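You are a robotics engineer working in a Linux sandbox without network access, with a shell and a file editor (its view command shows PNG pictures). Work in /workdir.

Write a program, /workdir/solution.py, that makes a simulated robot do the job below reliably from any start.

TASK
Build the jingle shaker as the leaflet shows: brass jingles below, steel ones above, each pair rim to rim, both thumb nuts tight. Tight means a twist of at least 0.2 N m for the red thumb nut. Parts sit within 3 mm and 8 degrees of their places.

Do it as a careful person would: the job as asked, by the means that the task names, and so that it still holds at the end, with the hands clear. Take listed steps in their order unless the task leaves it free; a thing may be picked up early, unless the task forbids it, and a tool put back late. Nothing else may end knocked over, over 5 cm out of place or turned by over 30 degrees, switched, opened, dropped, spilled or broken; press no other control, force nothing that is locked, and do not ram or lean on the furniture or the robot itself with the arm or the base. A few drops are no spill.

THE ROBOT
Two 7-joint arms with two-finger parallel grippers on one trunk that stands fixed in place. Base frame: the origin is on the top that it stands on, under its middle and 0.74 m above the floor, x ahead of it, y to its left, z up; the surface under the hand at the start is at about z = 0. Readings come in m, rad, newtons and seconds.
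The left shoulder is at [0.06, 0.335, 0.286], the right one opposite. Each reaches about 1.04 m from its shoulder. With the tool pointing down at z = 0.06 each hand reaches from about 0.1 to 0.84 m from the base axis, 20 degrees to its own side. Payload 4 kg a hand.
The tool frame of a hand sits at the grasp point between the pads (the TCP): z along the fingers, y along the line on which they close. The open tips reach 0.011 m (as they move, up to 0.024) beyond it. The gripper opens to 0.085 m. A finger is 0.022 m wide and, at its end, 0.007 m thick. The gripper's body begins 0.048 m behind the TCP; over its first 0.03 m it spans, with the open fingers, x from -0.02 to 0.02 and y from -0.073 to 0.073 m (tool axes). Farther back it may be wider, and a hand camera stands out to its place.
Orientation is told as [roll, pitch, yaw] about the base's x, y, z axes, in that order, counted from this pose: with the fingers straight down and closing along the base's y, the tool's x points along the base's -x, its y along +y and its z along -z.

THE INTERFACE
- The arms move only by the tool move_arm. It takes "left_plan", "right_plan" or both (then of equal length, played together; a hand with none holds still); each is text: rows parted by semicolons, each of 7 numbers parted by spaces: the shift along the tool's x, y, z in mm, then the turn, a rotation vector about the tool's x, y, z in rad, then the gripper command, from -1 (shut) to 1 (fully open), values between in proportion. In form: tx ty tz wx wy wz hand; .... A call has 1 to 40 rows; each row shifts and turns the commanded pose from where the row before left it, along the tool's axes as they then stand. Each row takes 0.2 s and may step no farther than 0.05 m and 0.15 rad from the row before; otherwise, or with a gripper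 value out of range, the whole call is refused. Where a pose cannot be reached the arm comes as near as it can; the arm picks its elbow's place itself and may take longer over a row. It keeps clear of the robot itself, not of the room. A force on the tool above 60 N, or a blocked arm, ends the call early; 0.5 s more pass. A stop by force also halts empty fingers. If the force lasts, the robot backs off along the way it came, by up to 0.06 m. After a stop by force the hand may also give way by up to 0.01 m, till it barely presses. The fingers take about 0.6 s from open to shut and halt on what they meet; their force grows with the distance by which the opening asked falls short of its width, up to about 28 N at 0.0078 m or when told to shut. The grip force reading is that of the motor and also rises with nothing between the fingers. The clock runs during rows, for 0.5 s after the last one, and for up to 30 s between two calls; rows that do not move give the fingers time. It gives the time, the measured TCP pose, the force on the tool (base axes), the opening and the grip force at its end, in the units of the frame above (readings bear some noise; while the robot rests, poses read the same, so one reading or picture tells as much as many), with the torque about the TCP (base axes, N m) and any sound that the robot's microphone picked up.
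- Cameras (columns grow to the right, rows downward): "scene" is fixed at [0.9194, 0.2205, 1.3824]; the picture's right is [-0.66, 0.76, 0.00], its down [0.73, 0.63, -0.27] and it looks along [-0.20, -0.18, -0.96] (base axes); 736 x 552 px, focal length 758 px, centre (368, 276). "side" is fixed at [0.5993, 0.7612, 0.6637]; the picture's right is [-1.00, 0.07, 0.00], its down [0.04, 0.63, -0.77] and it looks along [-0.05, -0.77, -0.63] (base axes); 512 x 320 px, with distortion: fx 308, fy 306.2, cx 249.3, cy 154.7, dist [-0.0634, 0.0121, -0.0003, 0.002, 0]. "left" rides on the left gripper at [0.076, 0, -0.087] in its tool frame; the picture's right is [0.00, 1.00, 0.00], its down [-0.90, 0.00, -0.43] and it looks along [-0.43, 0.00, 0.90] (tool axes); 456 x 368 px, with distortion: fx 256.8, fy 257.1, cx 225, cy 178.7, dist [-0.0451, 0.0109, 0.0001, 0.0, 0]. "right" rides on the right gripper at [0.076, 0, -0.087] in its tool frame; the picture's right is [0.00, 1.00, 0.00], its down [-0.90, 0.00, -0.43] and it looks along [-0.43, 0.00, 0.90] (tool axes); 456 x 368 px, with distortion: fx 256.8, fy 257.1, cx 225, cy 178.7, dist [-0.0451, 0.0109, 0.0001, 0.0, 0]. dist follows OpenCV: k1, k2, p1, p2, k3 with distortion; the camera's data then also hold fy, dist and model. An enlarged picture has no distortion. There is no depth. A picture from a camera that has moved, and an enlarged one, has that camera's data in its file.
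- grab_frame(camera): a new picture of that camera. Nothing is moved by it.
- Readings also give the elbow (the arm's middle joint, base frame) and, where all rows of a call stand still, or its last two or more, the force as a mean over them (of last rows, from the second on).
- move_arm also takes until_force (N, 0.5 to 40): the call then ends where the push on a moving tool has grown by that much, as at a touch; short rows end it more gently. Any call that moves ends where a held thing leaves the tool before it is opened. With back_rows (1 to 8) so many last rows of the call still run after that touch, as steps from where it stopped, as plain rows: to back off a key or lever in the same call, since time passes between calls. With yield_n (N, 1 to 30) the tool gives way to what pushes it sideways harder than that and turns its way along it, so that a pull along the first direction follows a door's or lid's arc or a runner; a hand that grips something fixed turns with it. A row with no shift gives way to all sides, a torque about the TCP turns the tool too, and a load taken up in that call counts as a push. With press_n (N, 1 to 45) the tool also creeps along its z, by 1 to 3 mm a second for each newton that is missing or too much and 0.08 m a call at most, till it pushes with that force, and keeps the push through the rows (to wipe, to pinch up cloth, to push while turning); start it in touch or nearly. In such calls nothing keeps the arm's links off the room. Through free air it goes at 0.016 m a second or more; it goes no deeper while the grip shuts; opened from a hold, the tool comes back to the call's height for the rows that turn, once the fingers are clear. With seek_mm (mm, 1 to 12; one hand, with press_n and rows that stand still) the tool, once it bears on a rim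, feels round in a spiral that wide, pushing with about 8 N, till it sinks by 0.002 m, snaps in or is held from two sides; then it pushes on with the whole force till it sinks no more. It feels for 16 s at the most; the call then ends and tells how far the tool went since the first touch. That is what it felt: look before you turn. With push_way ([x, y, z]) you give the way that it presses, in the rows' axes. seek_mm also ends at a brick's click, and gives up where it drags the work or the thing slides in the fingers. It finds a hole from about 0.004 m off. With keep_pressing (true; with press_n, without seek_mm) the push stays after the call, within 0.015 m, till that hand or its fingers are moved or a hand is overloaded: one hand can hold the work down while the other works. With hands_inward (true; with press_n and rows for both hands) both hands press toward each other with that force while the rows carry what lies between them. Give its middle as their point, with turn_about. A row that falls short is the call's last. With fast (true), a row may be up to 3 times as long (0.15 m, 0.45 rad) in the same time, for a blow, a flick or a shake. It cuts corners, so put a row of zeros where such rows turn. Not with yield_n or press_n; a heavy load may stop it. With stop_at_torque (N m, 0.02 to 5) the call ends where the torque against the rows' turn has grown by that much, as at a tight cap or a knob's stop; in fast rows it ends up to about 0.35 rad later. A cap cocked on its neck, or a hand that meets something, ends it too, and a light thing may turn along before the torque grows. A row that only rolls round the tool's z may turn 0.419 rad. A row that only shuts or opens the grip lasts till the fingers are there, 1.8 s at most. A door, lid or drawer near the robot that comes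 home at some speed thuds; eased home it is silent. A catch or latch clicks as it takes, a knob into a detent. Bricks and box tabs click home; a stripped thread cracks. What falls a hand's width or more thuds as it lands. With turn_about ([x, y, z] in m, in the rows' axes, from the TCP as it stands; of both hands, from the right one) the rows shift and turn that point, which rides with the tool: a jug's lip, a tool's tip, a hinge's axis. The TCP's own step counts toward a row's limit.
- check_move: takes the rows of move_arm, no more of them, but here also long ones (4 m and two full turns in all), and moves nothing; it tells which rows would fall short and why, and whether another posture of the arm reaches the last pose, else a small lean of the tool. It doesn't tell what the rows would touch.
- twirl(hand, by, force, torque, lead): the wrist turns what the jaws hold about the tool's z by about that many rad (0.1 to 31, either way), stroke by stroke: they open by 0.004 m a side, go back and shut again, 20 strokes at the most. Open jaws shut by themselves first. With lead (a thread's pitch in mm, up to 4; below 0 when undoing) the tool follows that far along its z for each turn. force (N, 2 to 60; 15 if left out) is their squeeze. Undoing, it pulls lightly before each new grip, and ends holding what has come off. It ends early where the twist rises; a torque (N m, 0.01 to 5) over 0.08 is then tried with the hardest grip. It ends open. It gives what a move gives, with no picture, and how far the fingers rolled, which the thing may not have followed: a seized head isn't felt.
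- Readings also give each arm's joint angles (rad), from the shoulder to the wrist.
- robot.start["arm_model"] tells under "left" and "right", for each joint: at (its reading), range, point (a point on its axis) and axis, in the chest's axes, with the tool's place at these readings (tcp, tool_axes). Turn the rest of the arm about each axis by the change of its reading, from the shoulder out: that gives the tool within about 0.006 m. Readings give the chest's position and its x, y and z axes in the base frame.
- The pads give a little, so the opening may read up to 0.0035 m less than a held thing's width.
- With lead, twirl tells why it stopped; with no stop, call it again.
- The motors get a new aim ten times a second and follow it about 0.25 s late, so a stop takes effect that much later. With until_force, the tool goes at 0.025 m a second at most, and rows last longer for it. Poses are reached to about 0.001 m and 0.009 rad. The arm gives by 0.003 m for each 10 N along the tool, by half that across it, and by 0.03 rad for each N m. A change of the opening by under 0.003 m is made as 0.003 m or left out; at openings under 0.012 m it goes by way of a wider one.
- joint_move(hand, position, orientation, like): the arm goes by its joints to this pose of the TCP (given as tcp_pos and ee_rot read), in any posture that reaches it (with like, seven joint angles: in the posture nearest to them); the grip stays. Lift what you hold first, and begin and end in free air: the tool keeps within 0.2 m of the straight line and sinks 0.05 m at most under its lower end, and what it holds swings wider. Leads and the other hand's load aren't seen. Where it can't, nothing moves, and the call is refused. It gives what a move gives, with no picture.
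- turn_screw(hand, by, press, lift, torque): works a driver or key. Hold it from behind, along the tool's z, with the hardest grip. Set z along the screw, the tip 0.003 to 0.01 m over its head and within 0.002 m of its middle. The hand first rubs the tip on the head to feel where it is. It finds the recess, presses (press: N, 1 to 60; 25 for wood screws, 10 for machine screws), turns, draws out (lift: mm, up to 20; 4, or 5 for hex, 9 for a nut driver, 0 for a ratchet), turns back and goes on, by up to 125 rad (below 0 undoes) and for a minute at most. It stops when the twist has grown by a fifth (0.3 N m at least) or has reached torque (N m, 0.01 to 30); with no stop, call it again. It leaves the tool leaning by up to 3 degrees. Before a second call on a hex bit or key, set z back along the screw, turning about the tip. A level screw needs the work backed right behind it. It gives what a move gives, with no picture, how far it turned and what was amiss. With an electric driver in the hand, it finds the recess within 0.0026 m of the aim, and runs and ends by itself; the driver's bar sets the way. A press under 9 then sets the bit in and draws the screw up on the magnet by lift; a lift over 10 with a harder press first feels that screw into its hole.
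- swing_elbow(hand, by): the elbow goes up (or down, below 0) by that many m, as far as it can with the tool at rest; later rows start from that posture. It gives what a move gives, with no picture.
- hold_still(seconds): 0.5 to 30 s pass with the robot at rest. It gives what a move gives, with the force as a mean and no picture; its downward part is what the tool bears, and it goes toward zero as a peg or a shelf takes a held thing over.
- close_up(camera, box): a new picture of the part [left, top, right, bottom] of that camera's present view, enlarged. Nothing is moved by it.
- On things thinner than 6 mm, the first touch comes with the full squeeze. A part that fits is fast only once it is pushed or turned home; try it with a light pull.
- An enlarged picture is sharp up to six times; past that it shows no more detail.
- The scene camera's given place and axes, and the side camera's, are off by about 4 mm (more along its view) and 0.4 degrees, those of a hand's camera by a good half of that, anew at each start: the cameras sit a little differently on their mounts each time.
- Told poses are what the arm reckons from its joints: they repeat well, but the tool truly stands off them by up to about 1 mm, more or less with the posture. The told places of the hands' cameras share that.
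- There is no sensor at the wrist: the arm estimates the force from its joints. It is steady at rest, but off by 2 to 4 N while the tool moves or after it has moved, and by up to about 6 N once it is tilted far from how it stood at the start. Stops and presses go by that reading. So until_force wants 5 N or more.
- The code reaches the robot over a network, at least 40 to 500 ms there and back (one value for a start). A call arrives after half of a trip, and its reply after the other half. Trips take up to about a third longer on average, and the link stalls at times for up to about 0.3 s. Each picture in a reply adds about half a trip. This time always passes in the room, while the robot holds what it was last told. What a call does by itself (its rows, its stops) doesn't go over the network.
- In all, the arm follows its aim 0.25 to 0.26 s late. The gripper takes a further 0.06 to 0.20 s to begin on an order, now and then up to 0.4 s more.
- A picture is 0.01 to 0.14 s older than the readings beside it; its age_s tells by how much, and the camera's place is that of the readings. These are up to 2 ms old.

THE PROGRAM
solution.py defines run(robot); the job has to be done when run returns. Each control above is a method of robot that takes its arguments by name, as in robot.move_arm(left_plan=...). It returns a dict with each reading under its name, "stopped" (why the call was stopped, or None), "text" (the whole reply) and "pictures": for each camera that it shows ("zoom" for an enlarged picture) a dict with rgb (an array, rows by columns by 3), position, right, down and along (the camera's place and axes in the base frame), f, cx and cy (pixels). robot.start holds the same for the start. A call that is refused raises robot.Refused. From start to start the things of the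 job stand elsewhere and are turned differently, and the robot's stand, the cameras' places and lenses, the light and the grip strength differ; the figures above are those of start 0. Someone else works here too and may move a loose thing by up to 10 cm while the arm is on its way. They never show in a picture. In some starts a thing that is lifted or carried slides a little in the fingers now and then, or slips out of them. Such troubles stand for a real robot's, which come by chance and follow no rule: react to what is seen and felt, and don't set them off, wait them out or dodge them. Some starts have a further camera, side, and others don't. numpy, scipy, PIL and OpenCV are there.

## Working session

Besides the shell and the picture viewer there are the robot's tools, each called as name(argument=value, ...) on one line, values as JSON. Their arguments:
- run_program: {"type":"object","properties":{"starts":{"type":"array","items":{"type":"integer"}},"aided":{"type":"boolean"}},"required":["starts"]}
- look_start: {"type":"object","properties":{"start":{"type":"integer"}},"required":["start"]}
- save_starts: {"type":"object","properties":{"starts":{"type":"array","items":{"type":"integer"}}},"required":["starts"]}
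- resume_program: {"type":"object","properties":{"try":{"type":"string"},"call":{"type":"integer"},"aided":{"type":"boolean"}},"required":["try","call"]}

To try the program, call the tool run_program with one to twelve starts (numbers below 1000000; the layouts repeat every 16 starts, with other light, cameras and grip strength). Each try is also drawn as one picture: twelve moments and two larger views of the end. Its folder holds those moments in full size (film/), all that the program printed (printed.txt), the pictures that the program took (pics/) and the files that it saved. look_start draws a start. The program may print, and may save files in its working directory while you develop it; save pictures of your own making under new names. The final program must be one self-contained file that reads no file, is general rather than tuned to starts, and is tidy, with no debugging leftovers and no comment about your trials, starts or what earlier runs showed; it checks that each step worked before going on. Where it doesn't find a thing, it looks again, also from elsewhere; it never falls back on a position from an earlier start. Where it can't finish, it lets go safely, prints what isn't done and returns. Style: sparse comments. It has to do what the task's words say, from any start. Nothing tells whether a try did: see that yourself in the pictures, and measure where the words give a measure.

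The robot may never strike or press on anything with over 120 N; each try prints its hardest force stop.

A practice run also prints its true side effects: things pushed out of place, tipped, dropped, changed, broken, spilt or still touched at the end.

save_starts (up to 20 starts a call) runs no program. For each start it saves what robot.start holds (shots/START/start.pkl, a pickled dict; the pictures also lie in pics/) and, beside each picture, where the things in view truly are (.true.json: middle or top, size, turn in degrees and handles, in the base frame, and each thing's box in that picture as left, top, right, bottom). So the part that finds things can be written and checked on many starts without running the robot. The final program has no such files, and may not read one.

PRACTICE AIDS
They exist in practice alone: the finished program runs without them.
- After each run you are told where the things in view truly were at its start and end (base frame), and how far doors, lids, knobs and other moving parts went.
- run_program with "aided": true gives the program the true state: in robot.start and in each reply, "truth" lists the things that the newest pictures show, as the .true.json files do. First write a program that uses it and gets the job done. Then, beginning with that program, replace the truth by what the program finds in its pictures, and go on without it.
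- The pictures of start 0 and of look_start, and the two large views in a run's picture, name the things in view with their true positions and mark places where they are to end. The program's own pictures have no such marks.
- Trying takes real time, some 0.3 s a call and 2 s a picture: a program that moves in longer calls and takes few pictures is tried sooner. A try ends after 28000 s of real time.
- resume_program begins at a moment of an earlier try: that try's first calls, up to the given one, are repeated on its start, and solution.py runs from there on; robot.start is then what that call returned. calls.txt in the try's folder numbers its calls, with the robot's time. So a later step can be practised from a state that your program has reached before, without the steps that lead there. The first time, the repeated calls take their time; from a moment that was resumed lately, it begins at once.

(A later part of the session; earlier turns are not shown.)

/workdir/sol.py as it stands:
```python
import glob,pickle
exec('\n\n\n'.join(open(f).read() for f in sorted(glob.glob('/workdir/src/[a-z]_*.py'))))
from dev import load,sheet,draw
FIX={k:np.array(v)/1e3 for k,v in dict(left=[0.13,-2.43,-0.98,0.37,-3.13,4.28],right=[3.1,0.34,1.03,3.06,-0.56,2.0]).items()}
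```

View /tmp/a.png

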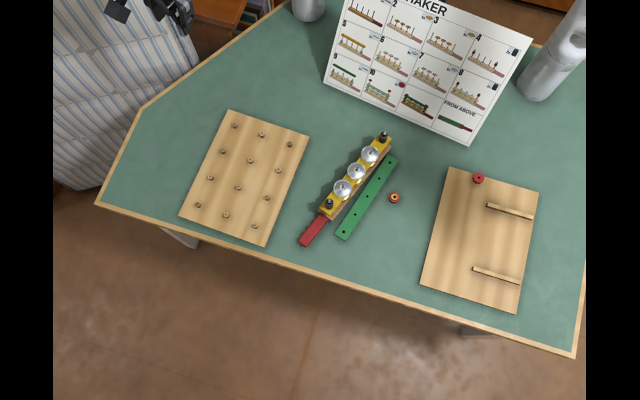

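```bash
cd /workdir && sed -n '655,693p;760,790p' runs/021_start18/printed.txt | cut -c1-175 | sed 's/ q \[.*gap/ gap/'; echo; sed -n 308,334p runs/021_start7/printed.txt | cut -c1-175 | sed 's/ q \[.*gap/ gap/'
```

```text
    l 1025.3 [0.5665 0.3648 0.2032] e [-0.1 -0.2 -0.6] [ 2 -1 -2] F [-0.6 -0.5 -0.5] Tz -0.03 w 0.0568 0.0 gap 155  
    l 1026.7 [0.5663 0.3646 0.2038] e [-0.3 -0.4  0. ] [ 2 -3 -1] F [-0.7 -0.8 -0.4] Tz -0.01 w 0.0568 0.1 gap 155  
  FIT inspect #154 rail green score 0.86 [516.3 360.8  31.6] d [ 3.9 -4.2  6.6] tilt 0.5 yaw 4.16
way 0.0764 left [0.     0.     0.0137] 0.0
  travel left [0.5162 0.3607 0.0852] cost 0.0 1
    l 1029.8 [0.5158 0.3607 0.1371] e [-0.4 -0.   0.5] [ 0 -2 -1] F [-1.5  0.4  1.1] Tz -0.08 w 0.0455 0.1 gap 154  
    l 1033.1 [0.5165 0.3614 0.0855] e [0.3 0.7 0.3] [ 0 -2 -1] F [-1.1 -0.8  0.5] Tz 0.08 w 0.0455 0.1 gap 154  
    l 1034.6 [0.5167 0.3611 0.0852] e [ 0.5  0.4 -0. ] [ 0 -2 -1] F [-1.7 -0.6  0.9] Tz 0.04 w 0.0455 0.1 gap 154  
  FIT before pick #155 rail green score 0.86 [516.5 360.8  31.3] d [ 0.1 -0.1 -0.2] tilt 0.4 yaw 4.16
    l 1036.8 [0.5171 0.3609 0.075 ] e [ 0.6  0.1 -0. ] [ 0  0 -1] F [-1.9 -0.7  1.4] Tz -0.06 w 0.0455 0.0 gap 154  
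    l 1039.2 [0.5163 0.3609 0.0448] e [-0.2  0.1 -0.2] [-1  0 -1] F [-0.3 -0.5  0.7] Tz -0.02 w 0.0455 0.1 gap 154  
    l 1041.1 [0.5164 0.3609 0.0451] e [-0.1  0.1  0.1] [-1  0 -1] F [-0.6 -0.4  1.2] Tz 0.02 w 0.032 31.7 gap 154  
    l 1042.9 [0.5166 0.3612 0.0654] e [0.1 0.4 0.4] [-1  0 -1] F [-1.2 -1.5 -0.4] Tz -0.09 w 0.032 32.1 gap 154  
  travel left [ 0.4482 -0.1371  0.1757] cost 0.0 1
    l 1048.5 [ 0.4484 -0.1372  0.1768] e [ 0.2 -0.1  1.1] [-4  2 -4] F [-1.2 -0.6  0.1] Tz -0.11 w 0.032 32.5 gap 119  
    l 1049.9 [ 0.4486 -0.1367  0.1766] e [0.4 0.4 0.9] [-3  2 -2] F [-0.9 -0.7  0.1] Tz -0.11 w 0.032 32.3 gap 119  
  FIT sight_frame #156 frame None score 0.69 [491.5 -95.3   0. ] d [ 0.4 -0.5  0. ] tilt 0.0 yaw 91.92
  FIT hold #156 rail green score 0.85 [ 448.2 -136.4  161.9] d [-0.3  0.4 -1. ] tilt 0.4 yaw 92.74
  FIT post #157 frame None score 0.60 [491.6 -95.2   0. ] d [ 0.5 -0.3  0. ] tilt 0.0 yaw 91.93
    l 1053.4 [ 0.4919 -0.0948  0.1761] e [-0.2  0.7  0.4] [-3 -2 -2] F [-1.  -0.7  0.6] Tz 0.08 w 0.032 31.6 gap 125  
    l 1055.6 [ 0.4925 -0.0955  0.1291] e [ 0.4 -0.   0.4] [-1 -2  2] F [-0.7 -0.2  0.1] Tz -0.01 w 0.032 31.4 gap 120  
    l 1057.8 [ 0.4928 -0.0957  0.125 ] e [ 0.7 -0.2  5.3] [ 3 -3  2] F [-3.2  1.   8.9] Tz -0.03 w 0.032 32.2 gap 120  
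    l 1066.1 [ 0.4931 -0.0964  0.1247] e [ 1.  -0.9 18. ] [-1 -2  2] F [0.5 0.1 1.3] Tz -0.05 w 0.032 32.0 gap 120 stopped in row 3
  FIT hold #158 rail green score 0.88 [493.1 -96.  110.7] d [0.4 0.2 0.7] tilt 0.3 yaw 91.98
NOT ON stopped in row 36 (left hand): the force on the tool changed by as much as was asked; the commanded pose now lies on the row's line, as far along as the tool got 0.0008
    l 1068.6 [ 0.4926 -0.0956  0.1443] e [-0.5  0.8  0.4] [ 0  0 -2] F [-0.3 -0.3 -0.6] Tz -0.03 w 0.032 31.6 gap 122  
  travel left [ 0.4481 -0.137   0.1795] cost 0.0 1
    l 1070.5 [ 0.4475 -0.1368  0.1794] e [-0.6  0.2 -0.1] [ 4 -2  1] F [-0.7 -1.2 -0.2] Tz 0.01 w 0.032 31.4 gap 119  
    l 1072.0 [ 0.4475 -0.1365  0.1796] e [-0.6  0.5  0.1] [ 4 -2 -1] F [-0.3 -1.3  0.2] Tz -0.07 w 0.032 31.8 gap 120  
  FIT sight_frame #159 frame None score 0.70 [492.2 -95.5   0. ] d [ 0.6 -0.3  0. ] tilt 0.0 yaw 91.63
  FIT hold #159 rail green score 0.85 [ 447.5 -136.6  165.5] d [ 0.1 -0.5 -0.2] tilt 0.8 yaw 91.96
  FIT post #160 frame None score 0.64 [492.3 -95.2   0. ] d [ 0.7 -0.   0. ] tilt 0.0 yaw 91.72
    l 1075.5 [ 0.4923 -0.0947  0.179 ] e [-0.2  0.3 -0.5] [-2  6 -5] F [-0.3 -0.5  0. ] Tz -0.24 w 0.032 32.0 gap 125  
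    l 1078.0 [ 0.4928 -0.0951  0.1281] e [ 0.3 -0.1 -0. ] [-2  6 -3] F [ 1.  -1.7  0.3] Tz 0.01 w 0.032 31.7 gap 121  
    l 1080.2 [ 0.4929 -0.0957  0.1248] e [ 0.4 -0.7  5.7] [ 0  5 -3] F [-2.5  0.6  9.3] Tz 0.01 w 0.032 31.7 gap 121  
    l 1088.5 [ 0.4932 -0.0957  0.1248] e [ 0.7 -0.7 18.7] [-4 -2 -5] F [ 0.7 -0.5  1.3] Tz -0.1 w 0.032 31.9 gap 121 stopped in row
  FIT hold #161 rail green score 0.88 [493.3 -95.1 110.9] d [0.2 0.8 0.2] tilt 0.2 yaw 91.48
NOT ON stopped in row 36 (left hand): the force on the tool changed by as much as was asked; the commanded pose now lies on the row's line, as far along as the tool got 0.0009
    l 1091.0 [ 0.4925 -0.0953  0.1459] e [-0.7  0.4 -0.2] [ 8 -1  2] F [-0.9 -0.5 -1.1] Tz -0.12 w 0.032 32.2 gap 122  
  travel left [ 0.5065 -0.1099  0.2557] cost 0.0 1
    l 1222.0 [ 0.5064 -0.1113  0.2563] e [-0.1 -1.4  0.6] [-1  1  0] F [-0.6  1.2  1.3] Tz -0.09 w 0.0564 0.0 gap 125  
    l 1223.4 [ 0.5073 -0.1102  0.2557] e [ 0.8 -0.3  0. ] [-1  2  2] F [-2.   0.2 -0.2] Tz 0.02 w 0.0564 0.1 gap 125  
  FIT sight_frame #176 frame None score 0.78 [492.3 -94.8   0. ] d [ 0.1  0.8 -0. ] tilt 0.0 yaw 93.52
  FIT seat #177 rail green score 0.54 [498.  -97.4  87.5] d [ 5.1 -2.9 -2.4] tilt 7.1 yaw 93.52
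  travel left [ 0.5125 -0.0948  0.2557] cost 0.0 1
    l 1227.8 [ 0.5122 -0.0955  0.255 ] e [-0.3 -0.7 -0.7] [ 0 -4 -3] F [-1.2 -0.9  0.7] Tz -0.08 w 0.0564 0.0 gap 118  
    l 1229.2 [ 0.5122 -0.0955  0.2552] e [-0.3 -0.7 -0.5] [ 0 -4 -4] F [-1.5 -0.9  0.8] Tz -0.08 w 0.0564 0.0 gap 118  
  FIT sight_frame #178 frame None score 0.77 [492.7 -94.6   0. ] d [ 0.4  0.2 -0. ] tilt 0.0 yaw 93.68
  FIT seat #179 rail green score 0.36 [493.8 -94.8  90.5] d [ 2.8 -0.   0.8] tilt 19.2 yaw 93.38
  travel left [0.47 0.42 0.39] cost 0.0 1
    l 1234.9 [0.4697 0.4197 0.3899] e [-0.3 -0.3 -0.1] [ 1  4 -1] F [-0.5 -1.8  1. ] Tz -0.1 w 0.0564 0.0 gap 150  
  travel right [0.6091 0.0044 0.1982] cost 0.0 1
    r 1238.5 [0.6081 0.0052 0.1979] e [-1.   0.8 -0.3] [ 3 -1  4] F [-1.4  1.6 -2. ] Tz -0.09 w 0.0568 0.0 gap 56  
    r 1240.0 [0.6083 0.0047 0.1981] e [-0.8  0.3 -0.1] [ 3 -1  2] F [-1.4  1.9 -1.9] Tz -0.09 w 0.0568 0.0 gap 56  
  FIT inspect #180 rail green score 0.83 [584.8  -5.9   9.1] d [-1.2 -0.3 -4.2] tilt 11.7 yaw 91.38
way 6.2601 left [0.03   0.     0.0137] 0.0
  travel right [ 0.47 -0.42  0.39] cost 0.0 1
    r 1245.3 [ 0.4701 -0.4195  0.3904] e [0.1 0.5 0.4] [ 4 -3  2] F [ 0.3  1.5 -2. ] Tz -0.06 w 0.0568 0.0 gap 82  
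  travel left [0.5869 0.0243 0.0691] cost 0.0 1
    l 1249.5 [0.5872 0.0238 0.1434] e [ 0.3 -0.5 -0. ] [-3 -1  2] F [-0.5 -0.5  0. ] Tz 0.02 w 0.0465 0.0 gap 123  
    l 1253.5 [0.5875 0.0238 0.0695] e [ 0.6 -0.5  0.4] [-3 -1  4] F [-0.9 -0.6  0.7] Tz -0.06 w 0.0465 0.0 gap 120  
    l 1255.1 [0.5877 0.0236 0.07  ] e [ 0.8 -0.7  0.9] [-3 -1  4] F [-1.  -0.6  0.6] Tz -0.06 w 0.0465 0.0 gap 120  
  FIT before pick #181 rail green score 0.87 [585.3  -6.   10.3] d [ 1.4 -0.1  1.2] tilt 1.5 yaw 92.09
    l 1257.5 [0.5852 0.0242 0.0554] e [1.  0.3 0.7] [ 0 -2  2] F [-0.6 -0.1  1.4] Tz 0.1 w 0.0465 0.1 gap 121  
    l 1260.1 [0.5849 0.0236 0.0252] e [ 0.7 -0.3  0.5] [ 0 -2  1] F [-1.2  0.3  0.6] Tz -0.12 w 0.0465 0.1 gap 118  
    l 1262.2 [0.5847 0.0236 0.0254] e [ 0.5 -0.3  0.7] [0 0 1] F [-1.2  0.4  0.3] Tz -0.18 w 0.032 32.0 gap 118  
    l 1264.2 [0.5852 0.0238 0.0455] e [ 1.  -0.1  0.8] [ 0 -2  1] F [-0.5  0.3 -0.7] Tz -0.14 w 0.032 31.8 gap 120  
  travel left [ 0.4484 -0.1075  0.1764] cost 0.0 1
    l 1267.8 [ 0.4487 -0.1078  0.1769] e [ 0.3 -0.3  0.5] [2 0 0] F [ 0.6 -0.4  0.5] Tz 0.1 w 0.032 31.4 gap 117  
    l 1269.2 [ 0.4488 -0.1077  0.1767] e [ 0.4 -0.2  0.3] [2 0 0] F [ 0.7 -0.6  0.4] Tz 0.07 w 0.032 31.9 gap 117  

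    l 481.2 [0.5177 0.2868 0.0669] e [-0.8 -0.1  0.2] [ 2 -2  3] F [ 0.5  0.5 -2.6] Tz -0.18 w 0.0318 31.5 gap 125  
  travel left [ 0.4606 -0.066   0.1757] cost 0.0 1
    l 485.7 [ 0.4605 -0.0658  0.1748] e [-0.1  0.2 -0.9] [ 1 -2  0] F [-0.9  0.2  0.3] Tz -0.19 w 0.0318 31.5 gap 110  
    l 487.1 [ 0.4607 -0.0654  0.175 ] e [ 0.1  0.6 -0.7] [ 1 -4  1] F [-0.7  0.3  0. ] Tz -0.18 w 0.0318 32.0 gap 110  
  FIT sight_frame #81 frame None score 0.82 [489.5 -13.3   0. ] d [ 0.2 -0.3  0. ] tilt 0.0 yaw -69.97
  FIT hold #81 rail yellow score 0.86 [460.4 -65.9 159.8] d [-0.4 -0.5 -1.5] tilt 0.3 yaw 110.04
  FIT post #82 frame None score 0.83 [489.5 -13.3   0. ] d [ 0.3 -0.4  0. ] tilt 0.0 yaw -69.90
    l 490.6 [ 0.4896 -0.0124  0.1754] e [-0.3  0.4 -0.3] [ 4 -2  0] F [-1.6 -0.6 -0.4] Tz -0.11 w 0.0318 31.9 gap 114  
    l 492.8 [ 0.4893 -0.0127  0.1289] e [-0.6  0.1 -0.3] [-1 -2  0] F [-0.5  0.2  1.1] Tz 0.07 w 0.0318 31.7 gap 112  
    l 495.1 [ 0.4893 -0.0126  0.1193] e [-0.6  0.2 -0.9] [-1 -2  0] F [-0.3  0.8  0. ] Tz 0.18 w 0.0318 32.4 gap 112  
    l 503.9 [ 0.4907 -0.0134  0.1156] e [ 0.8 -0.6  8.4] [-3 -3  0] F [-1.3  0.5  0. ] Tz -0.03 w 0.0318 31.8 gap 111 stopped in r
  FIT hold #83 rail yellow score 0.87 [490.5 -13.2 100.3] d [ 0.2  0.7 -0.1] tilt 0.3 yaw 109.94
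NOT ON stopped in row 38 (left hand): the force on the tool changed by as much as was asked; the commanded pose now lies on the row's line, as far along as the tool got 0.0008
    l 506.4 [ 0.49   -0.013   0.1431] e [-0.7  0.4  0.3] [2 1 0] F [ 0.  -0.3 -1.3] Tz -0.14 w 0.0318 32.2 gap 113  
  travel left [ 0.4614 -0.0667  0.1779] cost 0.0 1
    l 508.3 [ 0.4612 -0.0664  0.1778] e [-0.2  0.3 -0.1] [ 5  4 -2] F [-0.5  0.5 -1.2] Tz 0.03 w 0.0318 31.6 gap 109  
    l 509.7 [ 0.4612 -0.0663  0.1776] e [-0.2  0.4 -0.3] [ 5  4 -2] F [-0.4  0.6 -1.3] Tz 0.03 w 0.0318 31.6 gap 109  
  FIT sight_frame #84 frame None score 0.78 [489.6 -12.8   0. ] d [0.1 0.6 0. ] tilt 0.0 yaw -70.07
  FIT hold #84 rail yellow score 0.87 [461.  -66.  162.2] d [ 0.1 -0.  -0.1] tilt 0.3 yaw 110.15
  FIT post #85 frame None score 0.80 [489.7 -12.7   0. ] d [0.2 0.7 0. ] tilt 0.0 yaw -70.02
    l 513.1 [ 0.4895 -0.0128  0.178 ] e [-0.4  0.1  0.1] [3 2 3] F [-1.2 -1.2  0. ] Tz -0.17 w 0.0318 31.6 gap 114  
    l 515.2 [ 0.4895 -0.0127  0.1287] e [-0.4  0.2 -0.7] [5 3 3] F [-0.7  1.1  0.3] Tz 0.24 w 0.0318 31.5 gap 112  
    l 517.4 [ 0.4896 -0.013   0.1199] e [-0.3 -0.1 -0.5] [5 3 3] F [0.1 0.8 0.6] Tz 0.25 w 0.0318 31.8 gap 111  
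    l 526.1 [ 0.4904 -0.0138  0.1068] e [ 0.5 -0.9 -0.6] [3 2 2] F [-0.6  0.6  0. ] Tz 0.12 w 0.0318 32.2 gap 111  
  FIT hold #86 rail yellow score 0.87 [490.  -13.7  91.6] d [-0.3 -0.1  0.2] tilt 0.2 yaw 109.97
    l 529.7 [ 0.49   -0.0135  0.0696] e [ 0.1 -0.6 -0.3] [-1  1  2] F [-1.1 -0.3  0.6] Tz 0.15 w 0.0318 31.7 gap 109  
    l 531.5 [ 0.4897 -0.0134  0.0693] e [-0.2 -0.5 -0.6] [-1  1  2] F [-1.3 -0.1 -0.1] Tz 0.16 w 0.0414 0.1 gap 109  
```

```bash
cd /workdir && sed -n '506,560p' runs/021_start9/printed.txt | cut -c1-175 | sed 's/ q \[.*gap/ gap/'; sed -n '872,882p' runs/021_start9/printed.txt | cut -c1-200
```

```text
  FIT sight_frame #124 frame None score 0.78 [495.2 -21.2  -0. ] d [ 0.2 -0.8 -0. ] tilt 0.0 yaw -148.26
  FIT hold #125 dome steel score 0.84 [420.7 -44.  121.7] d [-0.7 -0.4 -0.6] tilt 0.7 
  FIT post #126 frame None score 0.78 [495.2 -21.   -0. ] d [ 0.1 -0.7  0. ] tilt 0.0 yaw -148.20
    r 603.3 [ 0.4482 -0.0505  0.1389] e [ 0.  -0.1  0.1] [ 3 -1  0] F [-0.8 -1.  -1. ] Tz -0.12 w 0.0431 29.6 gap 108  
    r 604.9 [ 0.4483 -0.0504  0.1056] e [ 0.1 -0.   0.3] [ 3 -1  0] F [ 0.4 -1.7  0.8] Tz 0.04 w 0.0431 29.8 gap 105  
    r 607.0 [ 0.4487 -0.0505  0.0944] e [ 0.5 -0.1  0.1] [ 3 -1  0] F [ 0.  -0.8  1.1] Tz -0.12 w 0.0431 29.8 gap 104  
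  FIT hold #127 dome steel score 0.74 [448.3 -50.6  77.2] d [0.1 0.  0.3] tilt 0.2 
    r 608.7 [ 0.4487 -0.05    0.0836] e [0.5 0.4 0. ] [ 3 -1  0] F [-0.2 -1.   1. ] Tz 0.07 w 0.0431 29.5 gap 103  
    r 610.2 [ 0.4488 -0.0499  0.0837] e [0.6 0.5 0.1] [-5 -2  0] F [ 0.1 -0.6  0.7] Tz 0.01 w 0.0521 0.0 gap 103  
    r 611.8 [ 0.449  -0.0497  0.1385] e [0.8 0.7 0.7] [-5 -2  0] F [ 1.4 -1.6 -0.6] Tz -0.18 w 0.0521 0.1 gap 107  
  FIT seat #128 dome steel score 0.67 [450.  -50.3  64.7] d [2.4 0.3 4.7] tilt 1.9 
  FIT   rival #- cup None score 0.57 [450.1 -50.3  64.9] d [2.6 0.1 0.1] tilt 2.0 
  travel right [ 0.4476 -0.0395  0.1556] cost 0.0 1
    r 615.6 [ 0.4478 -0.0392  0.1561] e [0.2 0.3 0.5] [-2 -4  2] F [ 0.2 -0.4 -1.1] Tz -0.2 w 0.056 0.0 gap 115  
    r 616.7 [ 0.4476 -0.0392  0.1558] e [0.  0.3 0.2] [-2 -4  0] F [ 0.2 -0.3 -1.1] Tz -0.18 w 0.056 0.1 gap 115  
  FIT sight_frame #129 frame None score 0.74 [495.5 -20.4  -0. ] d [ 0.3  0.7 -0. ] tilt 0.0 yaw -148.04
  FIT seat #130 dome steel score 0.74 [448.2 -47.5  63.7] d [0.3 2.5 3.7] tilt 2.3 
  FIT   rival #- cup None score 0.55 [448.2 -47.4  63.9] d [ 0.1  2.6 -0.9] tilt 2.0 
Setback: the dome is not in its place
  travel right [ 0.47 -0.42  0.39] cost 0.0 1
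    r 623.1 [ 0.4705 -0.4201  0.39  ] e [ 0.5 -0.1  0. ] [-3 -4  4] F [-1.1 -0.6 -0.2] Tz -0.08 w 0.056 0.1 gap 125  
survey False (0.9050211310386658, array([ 0.495, -0.02 ,  0.   ]), -2.5631853071795865) True
loose green 0.97 (0.518 0.390); black 0.87 (0.635 0.222); black 0.77 (0.658 0.262); black 0.58 (0.083 -0.405); black 0.53 (0.398 -0.115); black 0.50 (0.450 -0.093); black 0.42
  travel right [ 0.4558 -0.0422  0.1556] cost 0.0 1
    r 635.8 [ 0.4557 -0.0418  0.1556] e [-0.1  0.4 -0. ] [-1  4  5] F [-0.1 -0.9 -0.4] Tz 0.07 w 0.056 0.0 gap 117  
    r 636.8 [ 0.4558 -0.042   0.1557] e [-0.   0.2  0.1] [1 2 3] F [ 0.  -1.  -0.3] Tz 0.07 w 0.056 0.0 gap 117  
  FIT sight_frame #132 frame None score 0.80 [495.6 -20.2  -0. ] d [ 0.1  0.1 -0. ] tilt 0.0 yaw -148.24
  FIT seat #133 dome steel score 0.75 [448.7 -48.9  61.6] d [0.8 0.9 1.6] tilt 2.1 
  FIT   rival #- cup None score 0.55 [448.7 -48.9  61.5] d [ 0.7  0.7 -3.3] tilt 2.4 
=== SEAT 15 black spacer [-0.108  0.     0.08 ] t 636.8
  travel right [ 0.47 -0.42  0.39] cost 0.0 1
    r 640.4 [ 0.4706 -0.4205  0.3906] e [ 0.6 -0.5  0.6] [2 2 2] F [ 0.  -1.3  0.7] Tz -0.01 w 0.056 0.0 gap 130  
  travel left [0.6504 0.2225 0.147 ] cost 0.0 1
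    l 643.1 [0.6505 0.2221 0.1464] e [ 0.1 -0.4 -0.6] [-4  0  6] F [ 1.4  0.1 -1.1] Tz 0.01 w 0.0563 0.0 gap 39  
    l 644.2 [0.6505 0.2222 0.1463] e [ 0.1 -0.3 -0.7] [-5 -1  6] F [ 1.4  0.5 -1.1] Tz -0.03 w 0.0563 0.0 gap 39  
  FIT inspect #134 spacer black score 0.92 [637.2 217.4  34.1] d [ 2.2 -5.1  1.1] tilt 0.0 
way 0.1541 left [0.001  0.     0.0121] 2.9716
  travel left [0.6342 0.2182 0.0859] cost 0.0 1
    l 646.7 [0.6345 0.218  0.1381] e [ 0.3 -0.2  0.1] [ 0 -1  0] F [ 0.9 -0.8 -0.7] Tz -0.08 w 0.0344 0.0 gap 46  
    l 649.5 [0.6345 0.2178 0.0848] e [ 0.3 -0.4 -1.1] [1 1 2] F [ 2.3  1.  -0.8] Tz 0.09 w 0.0344 0.0 gap 43  
    l 650.6 [0.6347 0.2179 0.0852] e [ 0.5 -0.3 -0.7] [ 0 -1  2] F [ 2.2  0.9 -0.7] Tz 0.09 w 0.0344 0.0 gap 43  
  FIT before pick #135 spacer black score 0.88 [637.1 217.6  34.2] d [-0.1  0.2  0.1] tilt 0.1 
    l 651.8 [0.6344 0.2188 0.0759] e [ 0.3  0.4 -0.1] [ 0 -1  2] F [ 2.6  0.3 -0.6] Tz 0.04 w 0.0344 0.0 gap 42  
    l 653.9 [0.6345 0.2188 0.0455] e [ 0.4  0.4 -0.5] [ 0 -1  2] F [ 0.6 -0.3 -0.6] Tz 0.14 w 0.0344 0.0 gap 40  
    l 655.6 [0.6345 0.2187 0.0456] e [ 0.4  0.3 -0.4] [ 0 -1  2] F [ 0.7 -0.3 -0.3] Tz 0.14 w 0.0196 29.4 gap 40  
    l 657.0 [0.6346 0.2186 0.0657] e [ 0.5  0.2 -0.3] [ 0 -1  0] F [ 1.1  0.1 -0.1] Tz -0.11 w 0.0196 29.6 gap 41  
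  travel left [0.5582 0.0435 0.158 ] cost 0.0 1
    l 660.3 [0.5581 0.0436 0.1581] e [-0.1  0.1  0.1] [-3  0  0] F [ 1.6  0.  -0.9] Tz 0.04 w 0.0196 29.9 gap 42  
    l 661.4 [0.5582 0.0437 0.1583] e [0.  0.2 0.3] [-3  0  0] F [ 1.6  0.  -0.9] Tz 0.02 w 0.0196 29.5 gap 42  
  FIT sight_frame #136 frame None score 0.75 [496.1 -19.6  -0. ] d [ 0.5  0.6 -0. ] tilt 0.0 yaw -147.04
  FIT hold #137 spacer black score 0.83 [561.   43.1 147.3] d [-0.2  0.1  0.7] tilt 0.2 
  FIT post #138 frame None score 0.79 [496.  -19.7  -0. ] d [ 0.4  0.6 -0. ] tilt 0.0 yaw -146.97
    l 663.2 [0.5836 0.0403 0.1576] e [-0.1  0.6 -0.4] [-5 -1  1] F [ 2.  -1.2 -1.4] Tz 0.14 w 0.0196 30.1 gap 39  
    l 664.5 [0.584  0.0398 0.1415] e [0.3 0.1 0.5] [-6 -3  1] F [ 1.8 -1.3 -0.5] Tz 0.1 w 0.0196 29.4 gap 38  
    l 666.5 [0.5835 0.0401 0.1294] e [-0.2  0.4 -0.6] [-5 -1  1] F [ 2.  -1.7 -0.6] Tz 0.24 w 0.0196 29.8 gap 37  
NOTE proofs 2 0.0003
    r 1195.6 [0.5878 0.0384 0.1187] e [ 0.   0.  -0.1] [0 0 0] F [ 0.4 -0.3  0. ] Tz -0.12 w 0.0356 0.1 q [ 0.4  1.1 -0.7  0.9  0.6  1.4  0.2] ed 105 gap 115  
    r 1196.9 [0.5875 0.0384 0.1397] e [-0.3  0.  -0.2] [0 0 0] F [-0.7 -0.3  0.6] Tz -0.01 w 0.0356 0.0 q [ 0.4  1.  -0.7  0.9  0.6  1.4  0.2] ed 101 gap 115  
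  FIT nut #179 nut red score 0.95 [588.2  37.8 105.6] d [0.8 1.  0.3] tilt 0.3 
    l 1198.7 [ 0.3381 -0.1165  0.0266] e [0.  0.6 0.1] [ 2 -3  1] F [1.2 1.4 1.1] Tz 0.15 w 0.0375 0.1 q [ 0.9  0.9 -0.2  1.6  0.3  0.8  1.4] ed 50 gap 30  
    l 1201.4 [ 0.3378 -0.1164  0.14  ] e [-0.3  0.7  0.4] [ 1 -2  2] F [ 1.1 -1.  -1.3] Tz -0.1 w 0.0375 0.1 q [ 0.8  0.7 -0.3  1.5  0.2  1.   1.4] ed 51 gap 40  
  travel left [0.47 0.42 0.39] cost 20.7 6
    l 1212.4 [0.469  0.4204 0.3883] e [-1.   0.4 -1.7] [ 0  2 -2] F [ 1.3  0.5 -0.1] Tz 0.12 w 0.0375 0.0 q [ 0.6  0.5  1.4  1.3 -0.5  1.7  0.5] ed 160 gap 49  
  elbow 0.1007 [0.5875 0.0384 0.1398]
  elbow 0.0484 [0.5876 0.0385 0.14  ]
  travel right [ 0.47 -0.42  0.39] cost 0.0 1
```

```bash
cd /workdir && grep -n "FIT sight_frame\|FIT post" runs/021_start18/printed.txt | sed -n '38,75p' | cut -c1-120; python ov.py 21.18 "[156,157,176,182,183,160]" 3 1.0
```

```text
545:  FIT post #134 frame None score 0.79 [492.2 -94.1   0. ] d [ 1.1  1.1 -0. ] tilt 0.0 yaw 93.60
555:  FIT sight_frame #136 frame None score 0.80 [492.2 -93.9   0. ] d [-0.1  0.2 -0. ] tilt 0.0 yaw 93.65
557:  FIT post #138 frame None score 0.81 [492.2 -93.9   0. ] d [-0.   0.2  0. ] tilt 0.0 yaw 93.60
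640:  FIT sight_frame #149 frame None score 0.83 [491.2 -94.8   0. ] d [-1.  -0.9  0. ] tilt 0.0 yaw 92.86
642:  FIT post #151 frame None score 0.85 [491.1 -94.9   0. ] d [-1.  -0.9 -0. ] tilt 0.0 yaw 92.85
671:  FIT sight_frame #156 frame None score 0.69 [491.5 -95.3   0. ] d [ 0.4 -0.5  0. ] tilt 0.0 yaw 91.92
673:  FIT post #157 frame None score 0.60 [491.6 -95.2   0. ] d [ 0.5 -0.3  0. ] tilt 0.0 yaw 91.93
684:  FIT sight_frame #159 frame None score 0.70 [492.2 -95.5   0. ] d [ 0.6 -0.3  0. ] tilt 0.0 yaw 91.63
686:  FIT post #160 frame None score 0.64 [492.3 -95.2   0. ] d [ 0.7 -0.   0. ] tilt 0.0 yaw 91.72
697:  FIT sight_frame #162 frame None score 0.68 [492.9 -95.3   0. ] d [ 0.6 -0.1 -0. ] tilt 0.0 yaw 91.28
699:  FIT post #163 frame None score 0.59 [493.  -95.1   0. ] d [ 0.7  0.1 -0. ] tilt 0.0 yaw 91.30
710:  FIT sight_frame #165 frame None score 0.66 [492.9 -95.2   0. ] d [-0.1 -0.1  0. ] tilt 0.0 yaw 91.40
712:  FIT post #166 frame None score 0.60 [492.5 -95.    0. ] d [-0.6  0.1 -0. ] tilt 0.0 yaw 91.89
723:  FIT sight_frame #168 frame None score 0.65 [492.1 -94.6   0. ] d [-0.3  0.4 -0. ] tilt 0.0 yaw 91.77
725:  FIT post #169 frame None score 0.55 [492.1 -94.7   0. ] d [-0.3  0.3  0. ] tilt 0.0 yaw 91.99
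736:  FIT sight_frame #171 frame None score 0.65 [492.2 -95.7   0. ] d [ 0. -1. -0.] tilt 0.0 yaw 91.79
738:  FIT post #172 frame None score 0.55 [492.2 -95.6   0. ] d [ 0.1 -0.9 -0. ] tilt 0.0 yaw 91.83
763:  FIT sight_frame #176 frame None score 0.78 [492.3 -94.8   0. ] d [ 0.1  0.8 -0. ] tilt 0.0 yaw 93.52
768:  FIT sight_frame #178 frame None score 0.77 [492.7 -94.6   0. ] d [ 0.4  0.2 -0. ] tilt 0.0 yaw 93.68
791:  FIT sight_frame #182 frame None score 0.72 [492.5 -94.8   0. ] d [-0.1 -0.2 -0. ] tilt 0.0 yaw 93.73
793:  FIT post #183 frame None score 0.76 [492.6 -94.8   0. ] d [-0.1 -0.1 -0. ] tilt 0.0 yaw 93.73
823:  FIT sight_frame #188 frame None score 0.85 [494.4 -95.2   0. ] d [ 1.9 -0.4 -0. ] tilt 0.0 yaw 93.11
825:  FIT post #190 frame None score 0.86 [494.2 -95.    0. ] d [ 1.6 -0.2 -0. ] tilt 0.0 yaw 93.15
859:  FIT sight_frame #195 frame None score 0.86 [491.6 -94.6   0. ] d [-2.5  0.4  0. ] tilt 0.0 yaw 93.06
861:  FIT post #197 frame None score 0.83 [491.5 -94.4   0. ] d [-2.6  0.6  0. ] tilt 0.0 yaw 93.00
876:  FIT sight_frame #200 frame None score 0.82 [492.2 -94.5   0. ] d [ 0.6 -0.1 -0. ] tilt 0.0 yaw 93.97
965:  FIT sight_frame #205 frame None score 0.94 [493.3 -94.2   0. ] d [ 1.1  0.3 -0. ] tilt 0.0 yaw 92.41
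```

View /tmp/a.png

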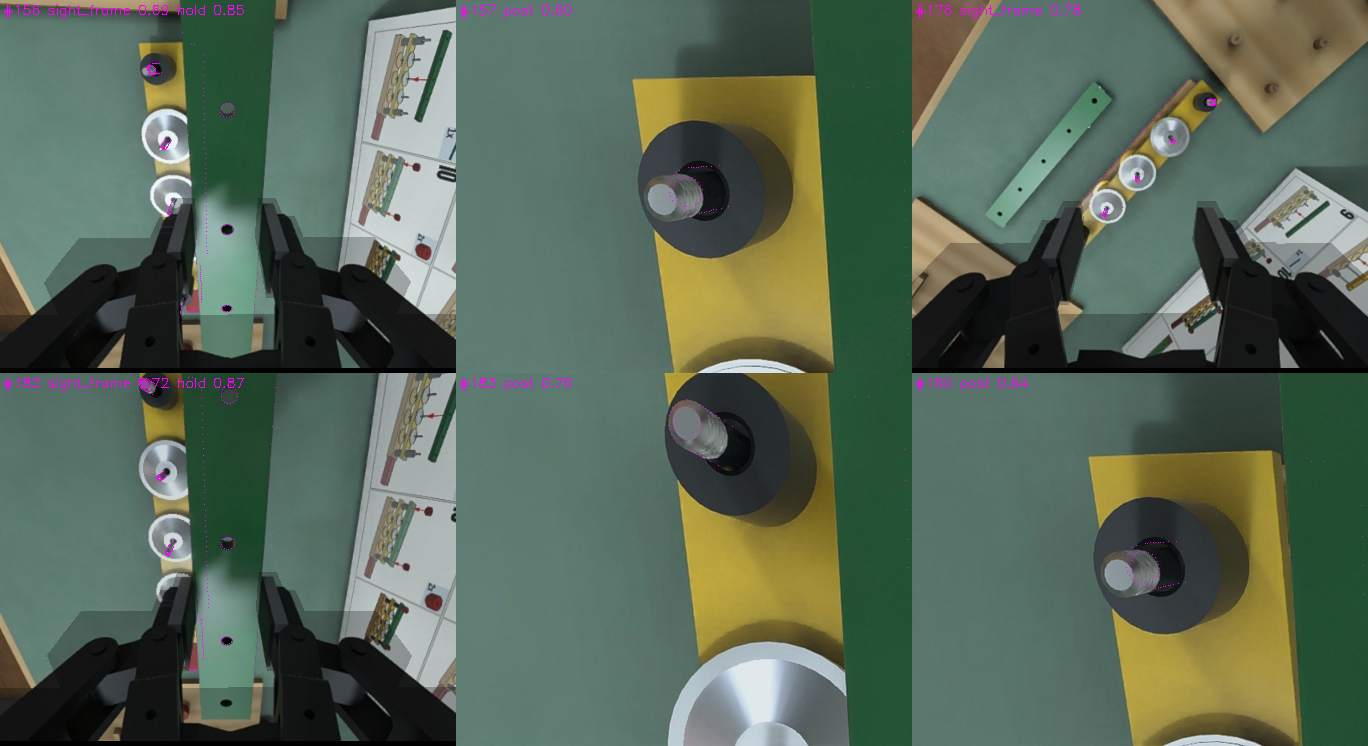

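```bash
cd /workdir && cat src/b_view.py; sed -n '60,203p' src/c_shapes.py
```

```text
class View:
    """A picture with its camera; `mount` is the camera's mounting error in its own axes."""

    def __init__(self, picture, mount=np.zeros(6)):
        self.rgb = np.asarray(picture["rgb"], np.float32)
        self.h, self.w = self.rgb.shape[:2]
        u, _, vt = np.linalg.svd(np.column_stack([picture["right"], picture["down"], picture["along"]]))
        self.told_p, self.told_R = np.array(picture["position"], float), u @ vt
        self.f = np.array([picture["f"], picture.get("fy", picture["f"])], float)
        self.c = np.array([picture["cx"], picture["cy"]], float) - 0.5
        self.dist = np.array(picture.get("dist", np.zeros(5)), float)
        self.hidden = np.zeros((self.h, self.w), np.float32)
        self.remount(mount)

    def remount(self, mount):
        self.mount = np.array(mount, float)
        self.p = self.told_p + self.told_R @ mount[:3]
        self.R = self.told_R @ turn(mount[3:])

    def bend(self, q):
        if not self.dist.any():
            return q
        k1, k2, p1, p2, k3 = self.dist
        x, y = q[..., 0], q[..., 1]
        r = np.minimum(x * x + y * y, 2.0)
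        return np.stack([x * k + 2 * p1 * x * y + p2 * (r + 2 * x * x),
                         y * k + 2 * p2 * x * y + p1 * (r + 2 * y * y)], -1)

    def px(self, points):
        q = (np.asarray(points, float) - self.p) @ self.R
        return self.bend(q[..., :2] / np.maximum(q[..., 2:], 1e-3)) * self.f + self.c

    def slopes(self, points):
        """Pixels moved per metre along each base axis, for each point."""
        return np.stack([self.px(points + 1e-5 * e) - self.px(points) for e in EYE3], -1) * 1e5

    def scale(self, point):
        return self.f[0] / max((point - self.p) @ self.R[:, 2], 1e-3)

    def slide(self, point, z):
        """Where the line of sight through a point is at height z."""
        return self.p + (point - self.p) * (z - self.p[2]) / (point[2] - self.p[2])

    def sample(self, image, uv):
        flat = np.clip(uv, -1e4, 1e4).astype(np.float32).reshape(-1, 2)
        n = len(flat)
        flat = np.concatenate([flat, np.zeros((-n % 1024 or 1024, 2), np.float32)]).reshape(-1, 1024, 2)
        out = cv2.remap(image, flat, None, cv2.INTER_LINEAR, borderMode=cv2.BORDER_REPLICATE)
        return out.reshape(-1, *image.shape[2:])[:n].reshape(*uv.shape[:-1], *image.shape[2:])

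    def shows(self, uv):
        inside = ((uv >= 2) & (uv <= [self.w - 3, self.h - 3])).all(-1)
        return inside & (self.sample(self.hidden, uv) < 0.5)

    def without(self, clouds):
        """The same view with the hull of each cloud of points masked out."""
        view = copy.copy(self)
        view.hidden = self.hidden.copy()
        for cloud in clouds:
            ahead = cloud[(cloud - self.p) @ self.R[:, 2] > 0.02]
            if len(ahead) > 2:
                hull = cv2.convexHull(np.clip(np.rint(self.px(ahead)), -2e4, 2e4).astype(np.int32))
                cv2.fillConvexPoly(view.hidden, hull, 1.0)
        return view

    def edge_maps(self):
        """Edge strength for eight directions of the edge's normal."""
        smooth = cv2.GaussianBlur(self.rgb, (0, 0), 1.0)
        gx, gy = (cv2.Sobel(smooth, -1, *d, ksize=1) / 2 for d in ((1, 0), (0, 1)))
        raw = [contrast(gx * np.cos(a) + gy * np.sin(a), smooth) for a in np.arange(8, dtype=np.float32) * np.pi / 8]
        maps = [np.maximum(raw[k] - raw[k - 4] - 0.3, 0) for k in range(8)]
        maps = [cv2.GaussianBlur(m / (m + 2.0), (0, 0), 1.2) for m in maps]
        return np.array([m - 0.5 * cv2.blur(m, (15, 15)) for m in maps], np.float32)


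def contrast(gradient, colour):
    shade = gradient.mean(-1, keepdims=True)
    return np.sqrt(shade[..., 0] ** 2 + 3 * ((gradient - shade) ** 2).sum(-1)) * 130 / (colour.mean(-1) + 40)


def project_edges(view, body):
    """A body's edge points that show in a view, with their pixels, slopes and normals."""
    points, tangents = body.edges(view.p)
    shown = view.shows(view.px(points))
    points, slopes = points[shown], view.slopes(points[shown])
    along = unit(np.einsum("nij,nj->ni", slopes, tangents[shown]))
    return points, view.px(points), slopes, along[:, ::-1] * [-1, 1]


def match(view, body, span, axes=EYE3):
    """The body shifted, along the first two axes, to where its edges lie best on the picture's."""
    _, uv, slopes, normals = project_edges(view, body)
    if len(uv) < 20:
        return body.placed(score=0.0)
    ticks = np.linspace(-span, span, 2 * int(min(span * view.scale(body.p) / 1.5, 32)) + 3)
    grid = np.stack(np.meshgrid(ticks, ticks), -1).reshape(-1, 2)
    at = np.rint(uv[..., None] + slopes @ axes[:, :2] @ grid.T).astype(np.int32)
    direction = np.rint(np.arctan2(normals[:, 1], normals[:, 0]) * 8 / np.pi).astype(int) % 8
    hits = view.edge_maps[direction[:, None], np.clip(at[:, 1], 0, view.h - 1), np.clip(at[:, 0], 0, view.w - 1)]
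    score = hits.mean(0) * (1 - 0.05 * (grid ** 2).sum(1) / span ** 2)
    return body.placed(body.p + axes[:, :2] @ grid[score.argmax()], score=float(score.max()))


def profiles(view, uv, normals, reach):
    """Edge strength along each normal, from -reach to reach pixels."""
    at = uv[:, None] + np.arange(-reach - 3, reach + 4)[None, :, None] * normals[:, None]
    along = (normals[:, ::-1] * [-1, 1])[:, None]
    colour = sum(view.sample(view.rgb, at + k * along) for k in (-2, -1, 0, 1, 2)) / 5
    gradient = ndimage.gaussian_filter1d(colour, 0.9, axis=1, order=1, mode="nearest")
    return (contrast(gradient, colour) * view.shows(at))[:, 3:-3]


def peaks(strength, expected, width):
    """Offset and strength of the best edge near the expected offset."""
    reach = strength.shape[1] // 2
    offsets = np.arange(-reach, reach + 1)
    top = np.zeros_like(strength, bool)
    top[:, 1:-1] = (strength[:, 1:-1] > strength[:, :-2]) & (strength[:, 1:-1] >= strength[:, 2:])
    score = top * strength / (strength + 6) * np.exp(-0.5 * ((offsets - expected[:, None]) / width) ** 2)
    i, k = np.arange(len(strength)), np.clip(score.argmax(1), 1, 2 * reach - 1)
    a, b, c = strength[i, k - 1], strength[i, k], strength[i, k + 1]
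    return offsets[k] + np.clip(0.5 * (a - c) / np.minimum(a - 2 * b + c, -1e-6), -0.5, 0.5), b * top[i, k]


def refine(views, body, shift, spin, axes=EYE3, widths=(3.0, 2.0, 1.5), remount=False):
    """Robust fit of a body's edges, its score being the share that is met.

    `shift` and `spin` tell how well the pose is known along and about the axes; with `remount`
    the camera's mounting is fitted as well."""
    sigma = np.r_[shift * np.ones(3), spin * np.ones(3), remount * np.repeat([0.003, 0.005], 3)]
    x, fitted, mount = np.zeros(12), body, views[0].mount
    for width in widths:
        strength, J = [], []
        for view in views:
            points, uv, slopes, normals = project_edges(view, fitted)
            g = np.einsum("ni,nij->nj", normals, slopes)
            J.append(sigma * np.hstack([g @ axes, np.cross(points - fitted.p, g) @ axes,
                                        -g @ view.R, -np.cross(points - view.p, g) @ view.R]))
            strength.append(profiles(view, uv, normals, int(2.5 * width) + 3))
        strength, J, step = np.concatenate(strength), np.concatenate(J), np.zeros(12)
        if len(J) < 20:
            return body.placed(score=0.0)
        for _ in range(5):
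            d, g = peaks(strength, J @ step, width)
            w = g / (g + 4) * np.maximum(1 - ((d - J @ step) / (1.5 * width)) ** 2, 0) ** 2
            step = np.linalg.solve(J.T @ (J * w[:, None]) + np.eye(12), J.T @ (w * d) - x)
        x += step
        change = x * sigma
        met = np.exp(-0.5 * (d - J @ step) ** 2) * np.clip(g - 1, 0, 1.5) / 1.5
        fitted = body.placed(body.p + axes @ change[:3], turn(axes @ change[3:6]) @ body.R, float(met.mean()))
        if remount:
            for view in views:
                view.remount(mount + change[6:])
    return fitted
    points, tangents = circle(-0.015 * UP, 0.008, 40)
    beyond = np.linalg.norm((points + (eye - points) * (0.015 - KNOB) / (eye[2] + 0.015)) * FLAT, axis=1) > 0.0135
    seen = bottom | beyond & (points @ (eye * FLAT) > 0)
    return edges + [(points[seen], tangents[seen])]


def block_edges(eye, x0, x1, half, top, bottom, r, ends=(X, -X)):
    """The outline of a block whose edges are rounded with radius r."""
    edges = []
    for out in (Y, -Y, *ends):
        run, (lo, hi), off = (Y, (-half, half), max(out[0] * x0, out[0] * x1)) if out[0] else (X, (x0, x1), half)
        heights = [top - r] if eye @ out < off else [bottom + r] if r else [bottom, top]
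        for z in heights:
            core = (off - r) * out + z * UP
            normal = unit(np.cross(run, eye - core))
            edge = core + r * normal * np.sign(normal @ out)
            edges.append(line(edge + (lo + r + 0.002) * run, edge + (hi - r - 0.002) * run, int(8 + 130 * (hi - lo))))
    return edges


def rail_edges(eye):
    holes = [circle(s * X, 0.0035 if s in BOLTS else 0.0028, 16) for s in PINS + BOLTS]
    return holes + block_edges(eye, -0.125, 0.125, 0.016, 0.0, -0.01, 0.0)


def post_edges(eye, s):
    top, tip, r, taper = (BOLT_TOP, 0.002, 0.003, 0.0015) if s in BOLTS else (PIN_TOP, 0.0008, 0.002, 0.002)
    apex = s * X + top * UP
    shoulder = apex - taper * UP
    return ([circle(apex, tip, 24 if s in BOLTS else 8), circle(shoulder, r, 14, bearing(apex - eye), 1.35)]
            + flanks(eye, shoulder, 0.012, r, 8) + flanks(eye, shoulder - 0.012 * UP, 0.05, r, 10))


def frame_edges(eye):
    return (block_edges(eye, -0.125, 0.125, 0.023, BAR_TOP, 0.0, 0.003)
            + block_edges(eye, 0.125, 0.215, 0.014, BAR_TOP, 0.0, 0.007, [X])
            + [edge for s in PINS + BOLTS for edge in post_edges(eye, s)])


def lattice(lo, hi, counts=(2, 2, 2)):
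    return np.array(list(itertools.product(*(np.linspace(a, b, n) for a, b, n in zip(lo, hi, counts)))))


def balls(points, r):
    return np.column_stack([points, np.full(len(points), r)])


@dataclass
class Kind:
    edges: object
    half: tuple
    below: float
    above: float = 0.0
    grip: float = 0.0
    gap: float = 0.0


KINDS = {
    "cup": Kind(functools.partial(jingle_edges, crown=-CROWN), (0.022, 0.022), 0.0054, grip=0.0048, gap=0.012),
    "dome": Kind(functools.partial(jingle_edges, crown=CROWN), (0.022, 0.022), 0.0006, CROWN, grip=0.0048, gap=0.012),
    "spacer": Kind(spacer_edges, (0.01, 0.01), 0.026, grip=0.012, gap=0.014),
    "nut": Kind(nut_edges, (0.0135, 0.0135), 0.015, grip=0.010, gap=0.012),
    "rail": Kind(rail_edges, (0.125, 0.016), 0.01, grip=0.0095, gap=0.014),
    "handle": Kind(None, (0.045, 0.014), BAR_TOP, grip=0.015, gap=0.026),
    "frame": Kind(frame_edges, (0.125, 0.023), 0.0, BAR_TOP),
}


class Body:
    """A rigid thing and its pose.

    The frame's `stack` holds the parts on it, in its own axes; the edges of its `marks` count as its own.
    A part that has fallen on the frame has the height of what it lies on as its `perch`."""

    def __init__(self, kind, p, R=EYE3, colour=None):
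        self.kind, self.colour, self.score, self.checked, self.laid = kind, colour, 0.0, False, False
        self.p, self.R, self.stack, self.marks, self.perch = np.array(p, float), R, [], [], 0.0

    @property
    def shape(self):
        return KINDS[self.kind]

    @property
    def tilt(self):
        return size(swing(UP, self.R[:, 2]))

    @property
    def middle(self):
        return self.world(UP * (self.shape.above - self.shape.below) / 2)

    def placed(self, p=None, R=None, score=None):
        body = copy.copy(self)
        body.p, body.R = self.p if p is None else p, self.R if R is None else R
        body.score = self.score if score is None else score
        return body

    def carried(self, p, R):
        """This body's pose in the base frame, given that it is told in the axes at p, R."""
        return self.placed(p + R @ self.p, R @ self.R)

    def within(self, p, R):
        return self.placed((self.p - p) @ R, R.T @ self.R)

    def world(self, points):
        return self.p + points @ self.R.T

    def bounds(self):
        return np.r_[-np.array(self.shape.half), -self.shape.below], np.r_[self.shape.half, self.shape.above]

    def hull(self, margin=0.0):
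        lo, hi = self.bounds()
        if hi[0] != hi[1]:
            return self.world(lattice(lo - margin, hi + margin, (12, 2, 2)))
        return self.world(np.vstack([circle(z * UP, hi[0] + margin, 16)[0] for z in (lo[2] - margin, hi[2] + margin)]))

    def edges(self, eye):
        eye = (eye - self.p) @ self.R
        edges = self.shape.edges(eye) + [mark.edges(eye) for mark in self.marks]
        points, tangents = (np.concatenate(each) for each in zip(*edges))
        seen = np.ones(len(points), bool)
        for part in self.stack:
            near, far = np.sort([(part.p + corner - points) / (eye - points + 1e-12) for corner in part.bounds()], 0)
            seen &= np.maximum(near.max(1), 0.001) > far.min(1)
        return self.world(points[seen]), tangents[seen] @ self.R.T

    def spheres(self):
        """Spheres that fill the body, as rows of centre and radius."""
        if self.kind == "frame":
            local = np.vstack([balls(lattice([-0.116, -0.014, 0.009], [0.116, 0.014, 0.009], (24, 3, 1)), 0.009),
                               balls(lattice([0.13, -0.005, 0.009], [0.206, 0.005, 0.009], (9, 2, 1)), 0.009)]
                              + [balls(line(s * X + BAR_TOP * UP, s * X + top * UP, 14)[0], 0.003)
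                                 for posts, top in ((PINS, PIN_TOP), (BOLTS, BOLT_TOP)) for s in posts]
                              + [part.spheres() for part in self.stack])
        elif self.kind == "rail":
            local = balls(lattice([-0.12, -0.011, -0.005], [0.12, 0.011, -0.005], (25, 3, 1)), 0.005)
        elif self.kind == "spacer":
            local = balls(lattice(-0.019 * UP, -0.007 * UP, (1, 1, 3)), 0.0105)
        elif self.kind == "nut":
            local = balls(circle(-0.006 * UP, 0.0075, 8)[0], 0.0065)
        else:
            local = balls(np.vstack([circle(0 * UP, 0.02, 16)[0], circle(0 * UP, 0.009, 6)[0]]), 0.002)
        return np.column_stack([self.world(local[:, :3]), local[:, 3]])
```

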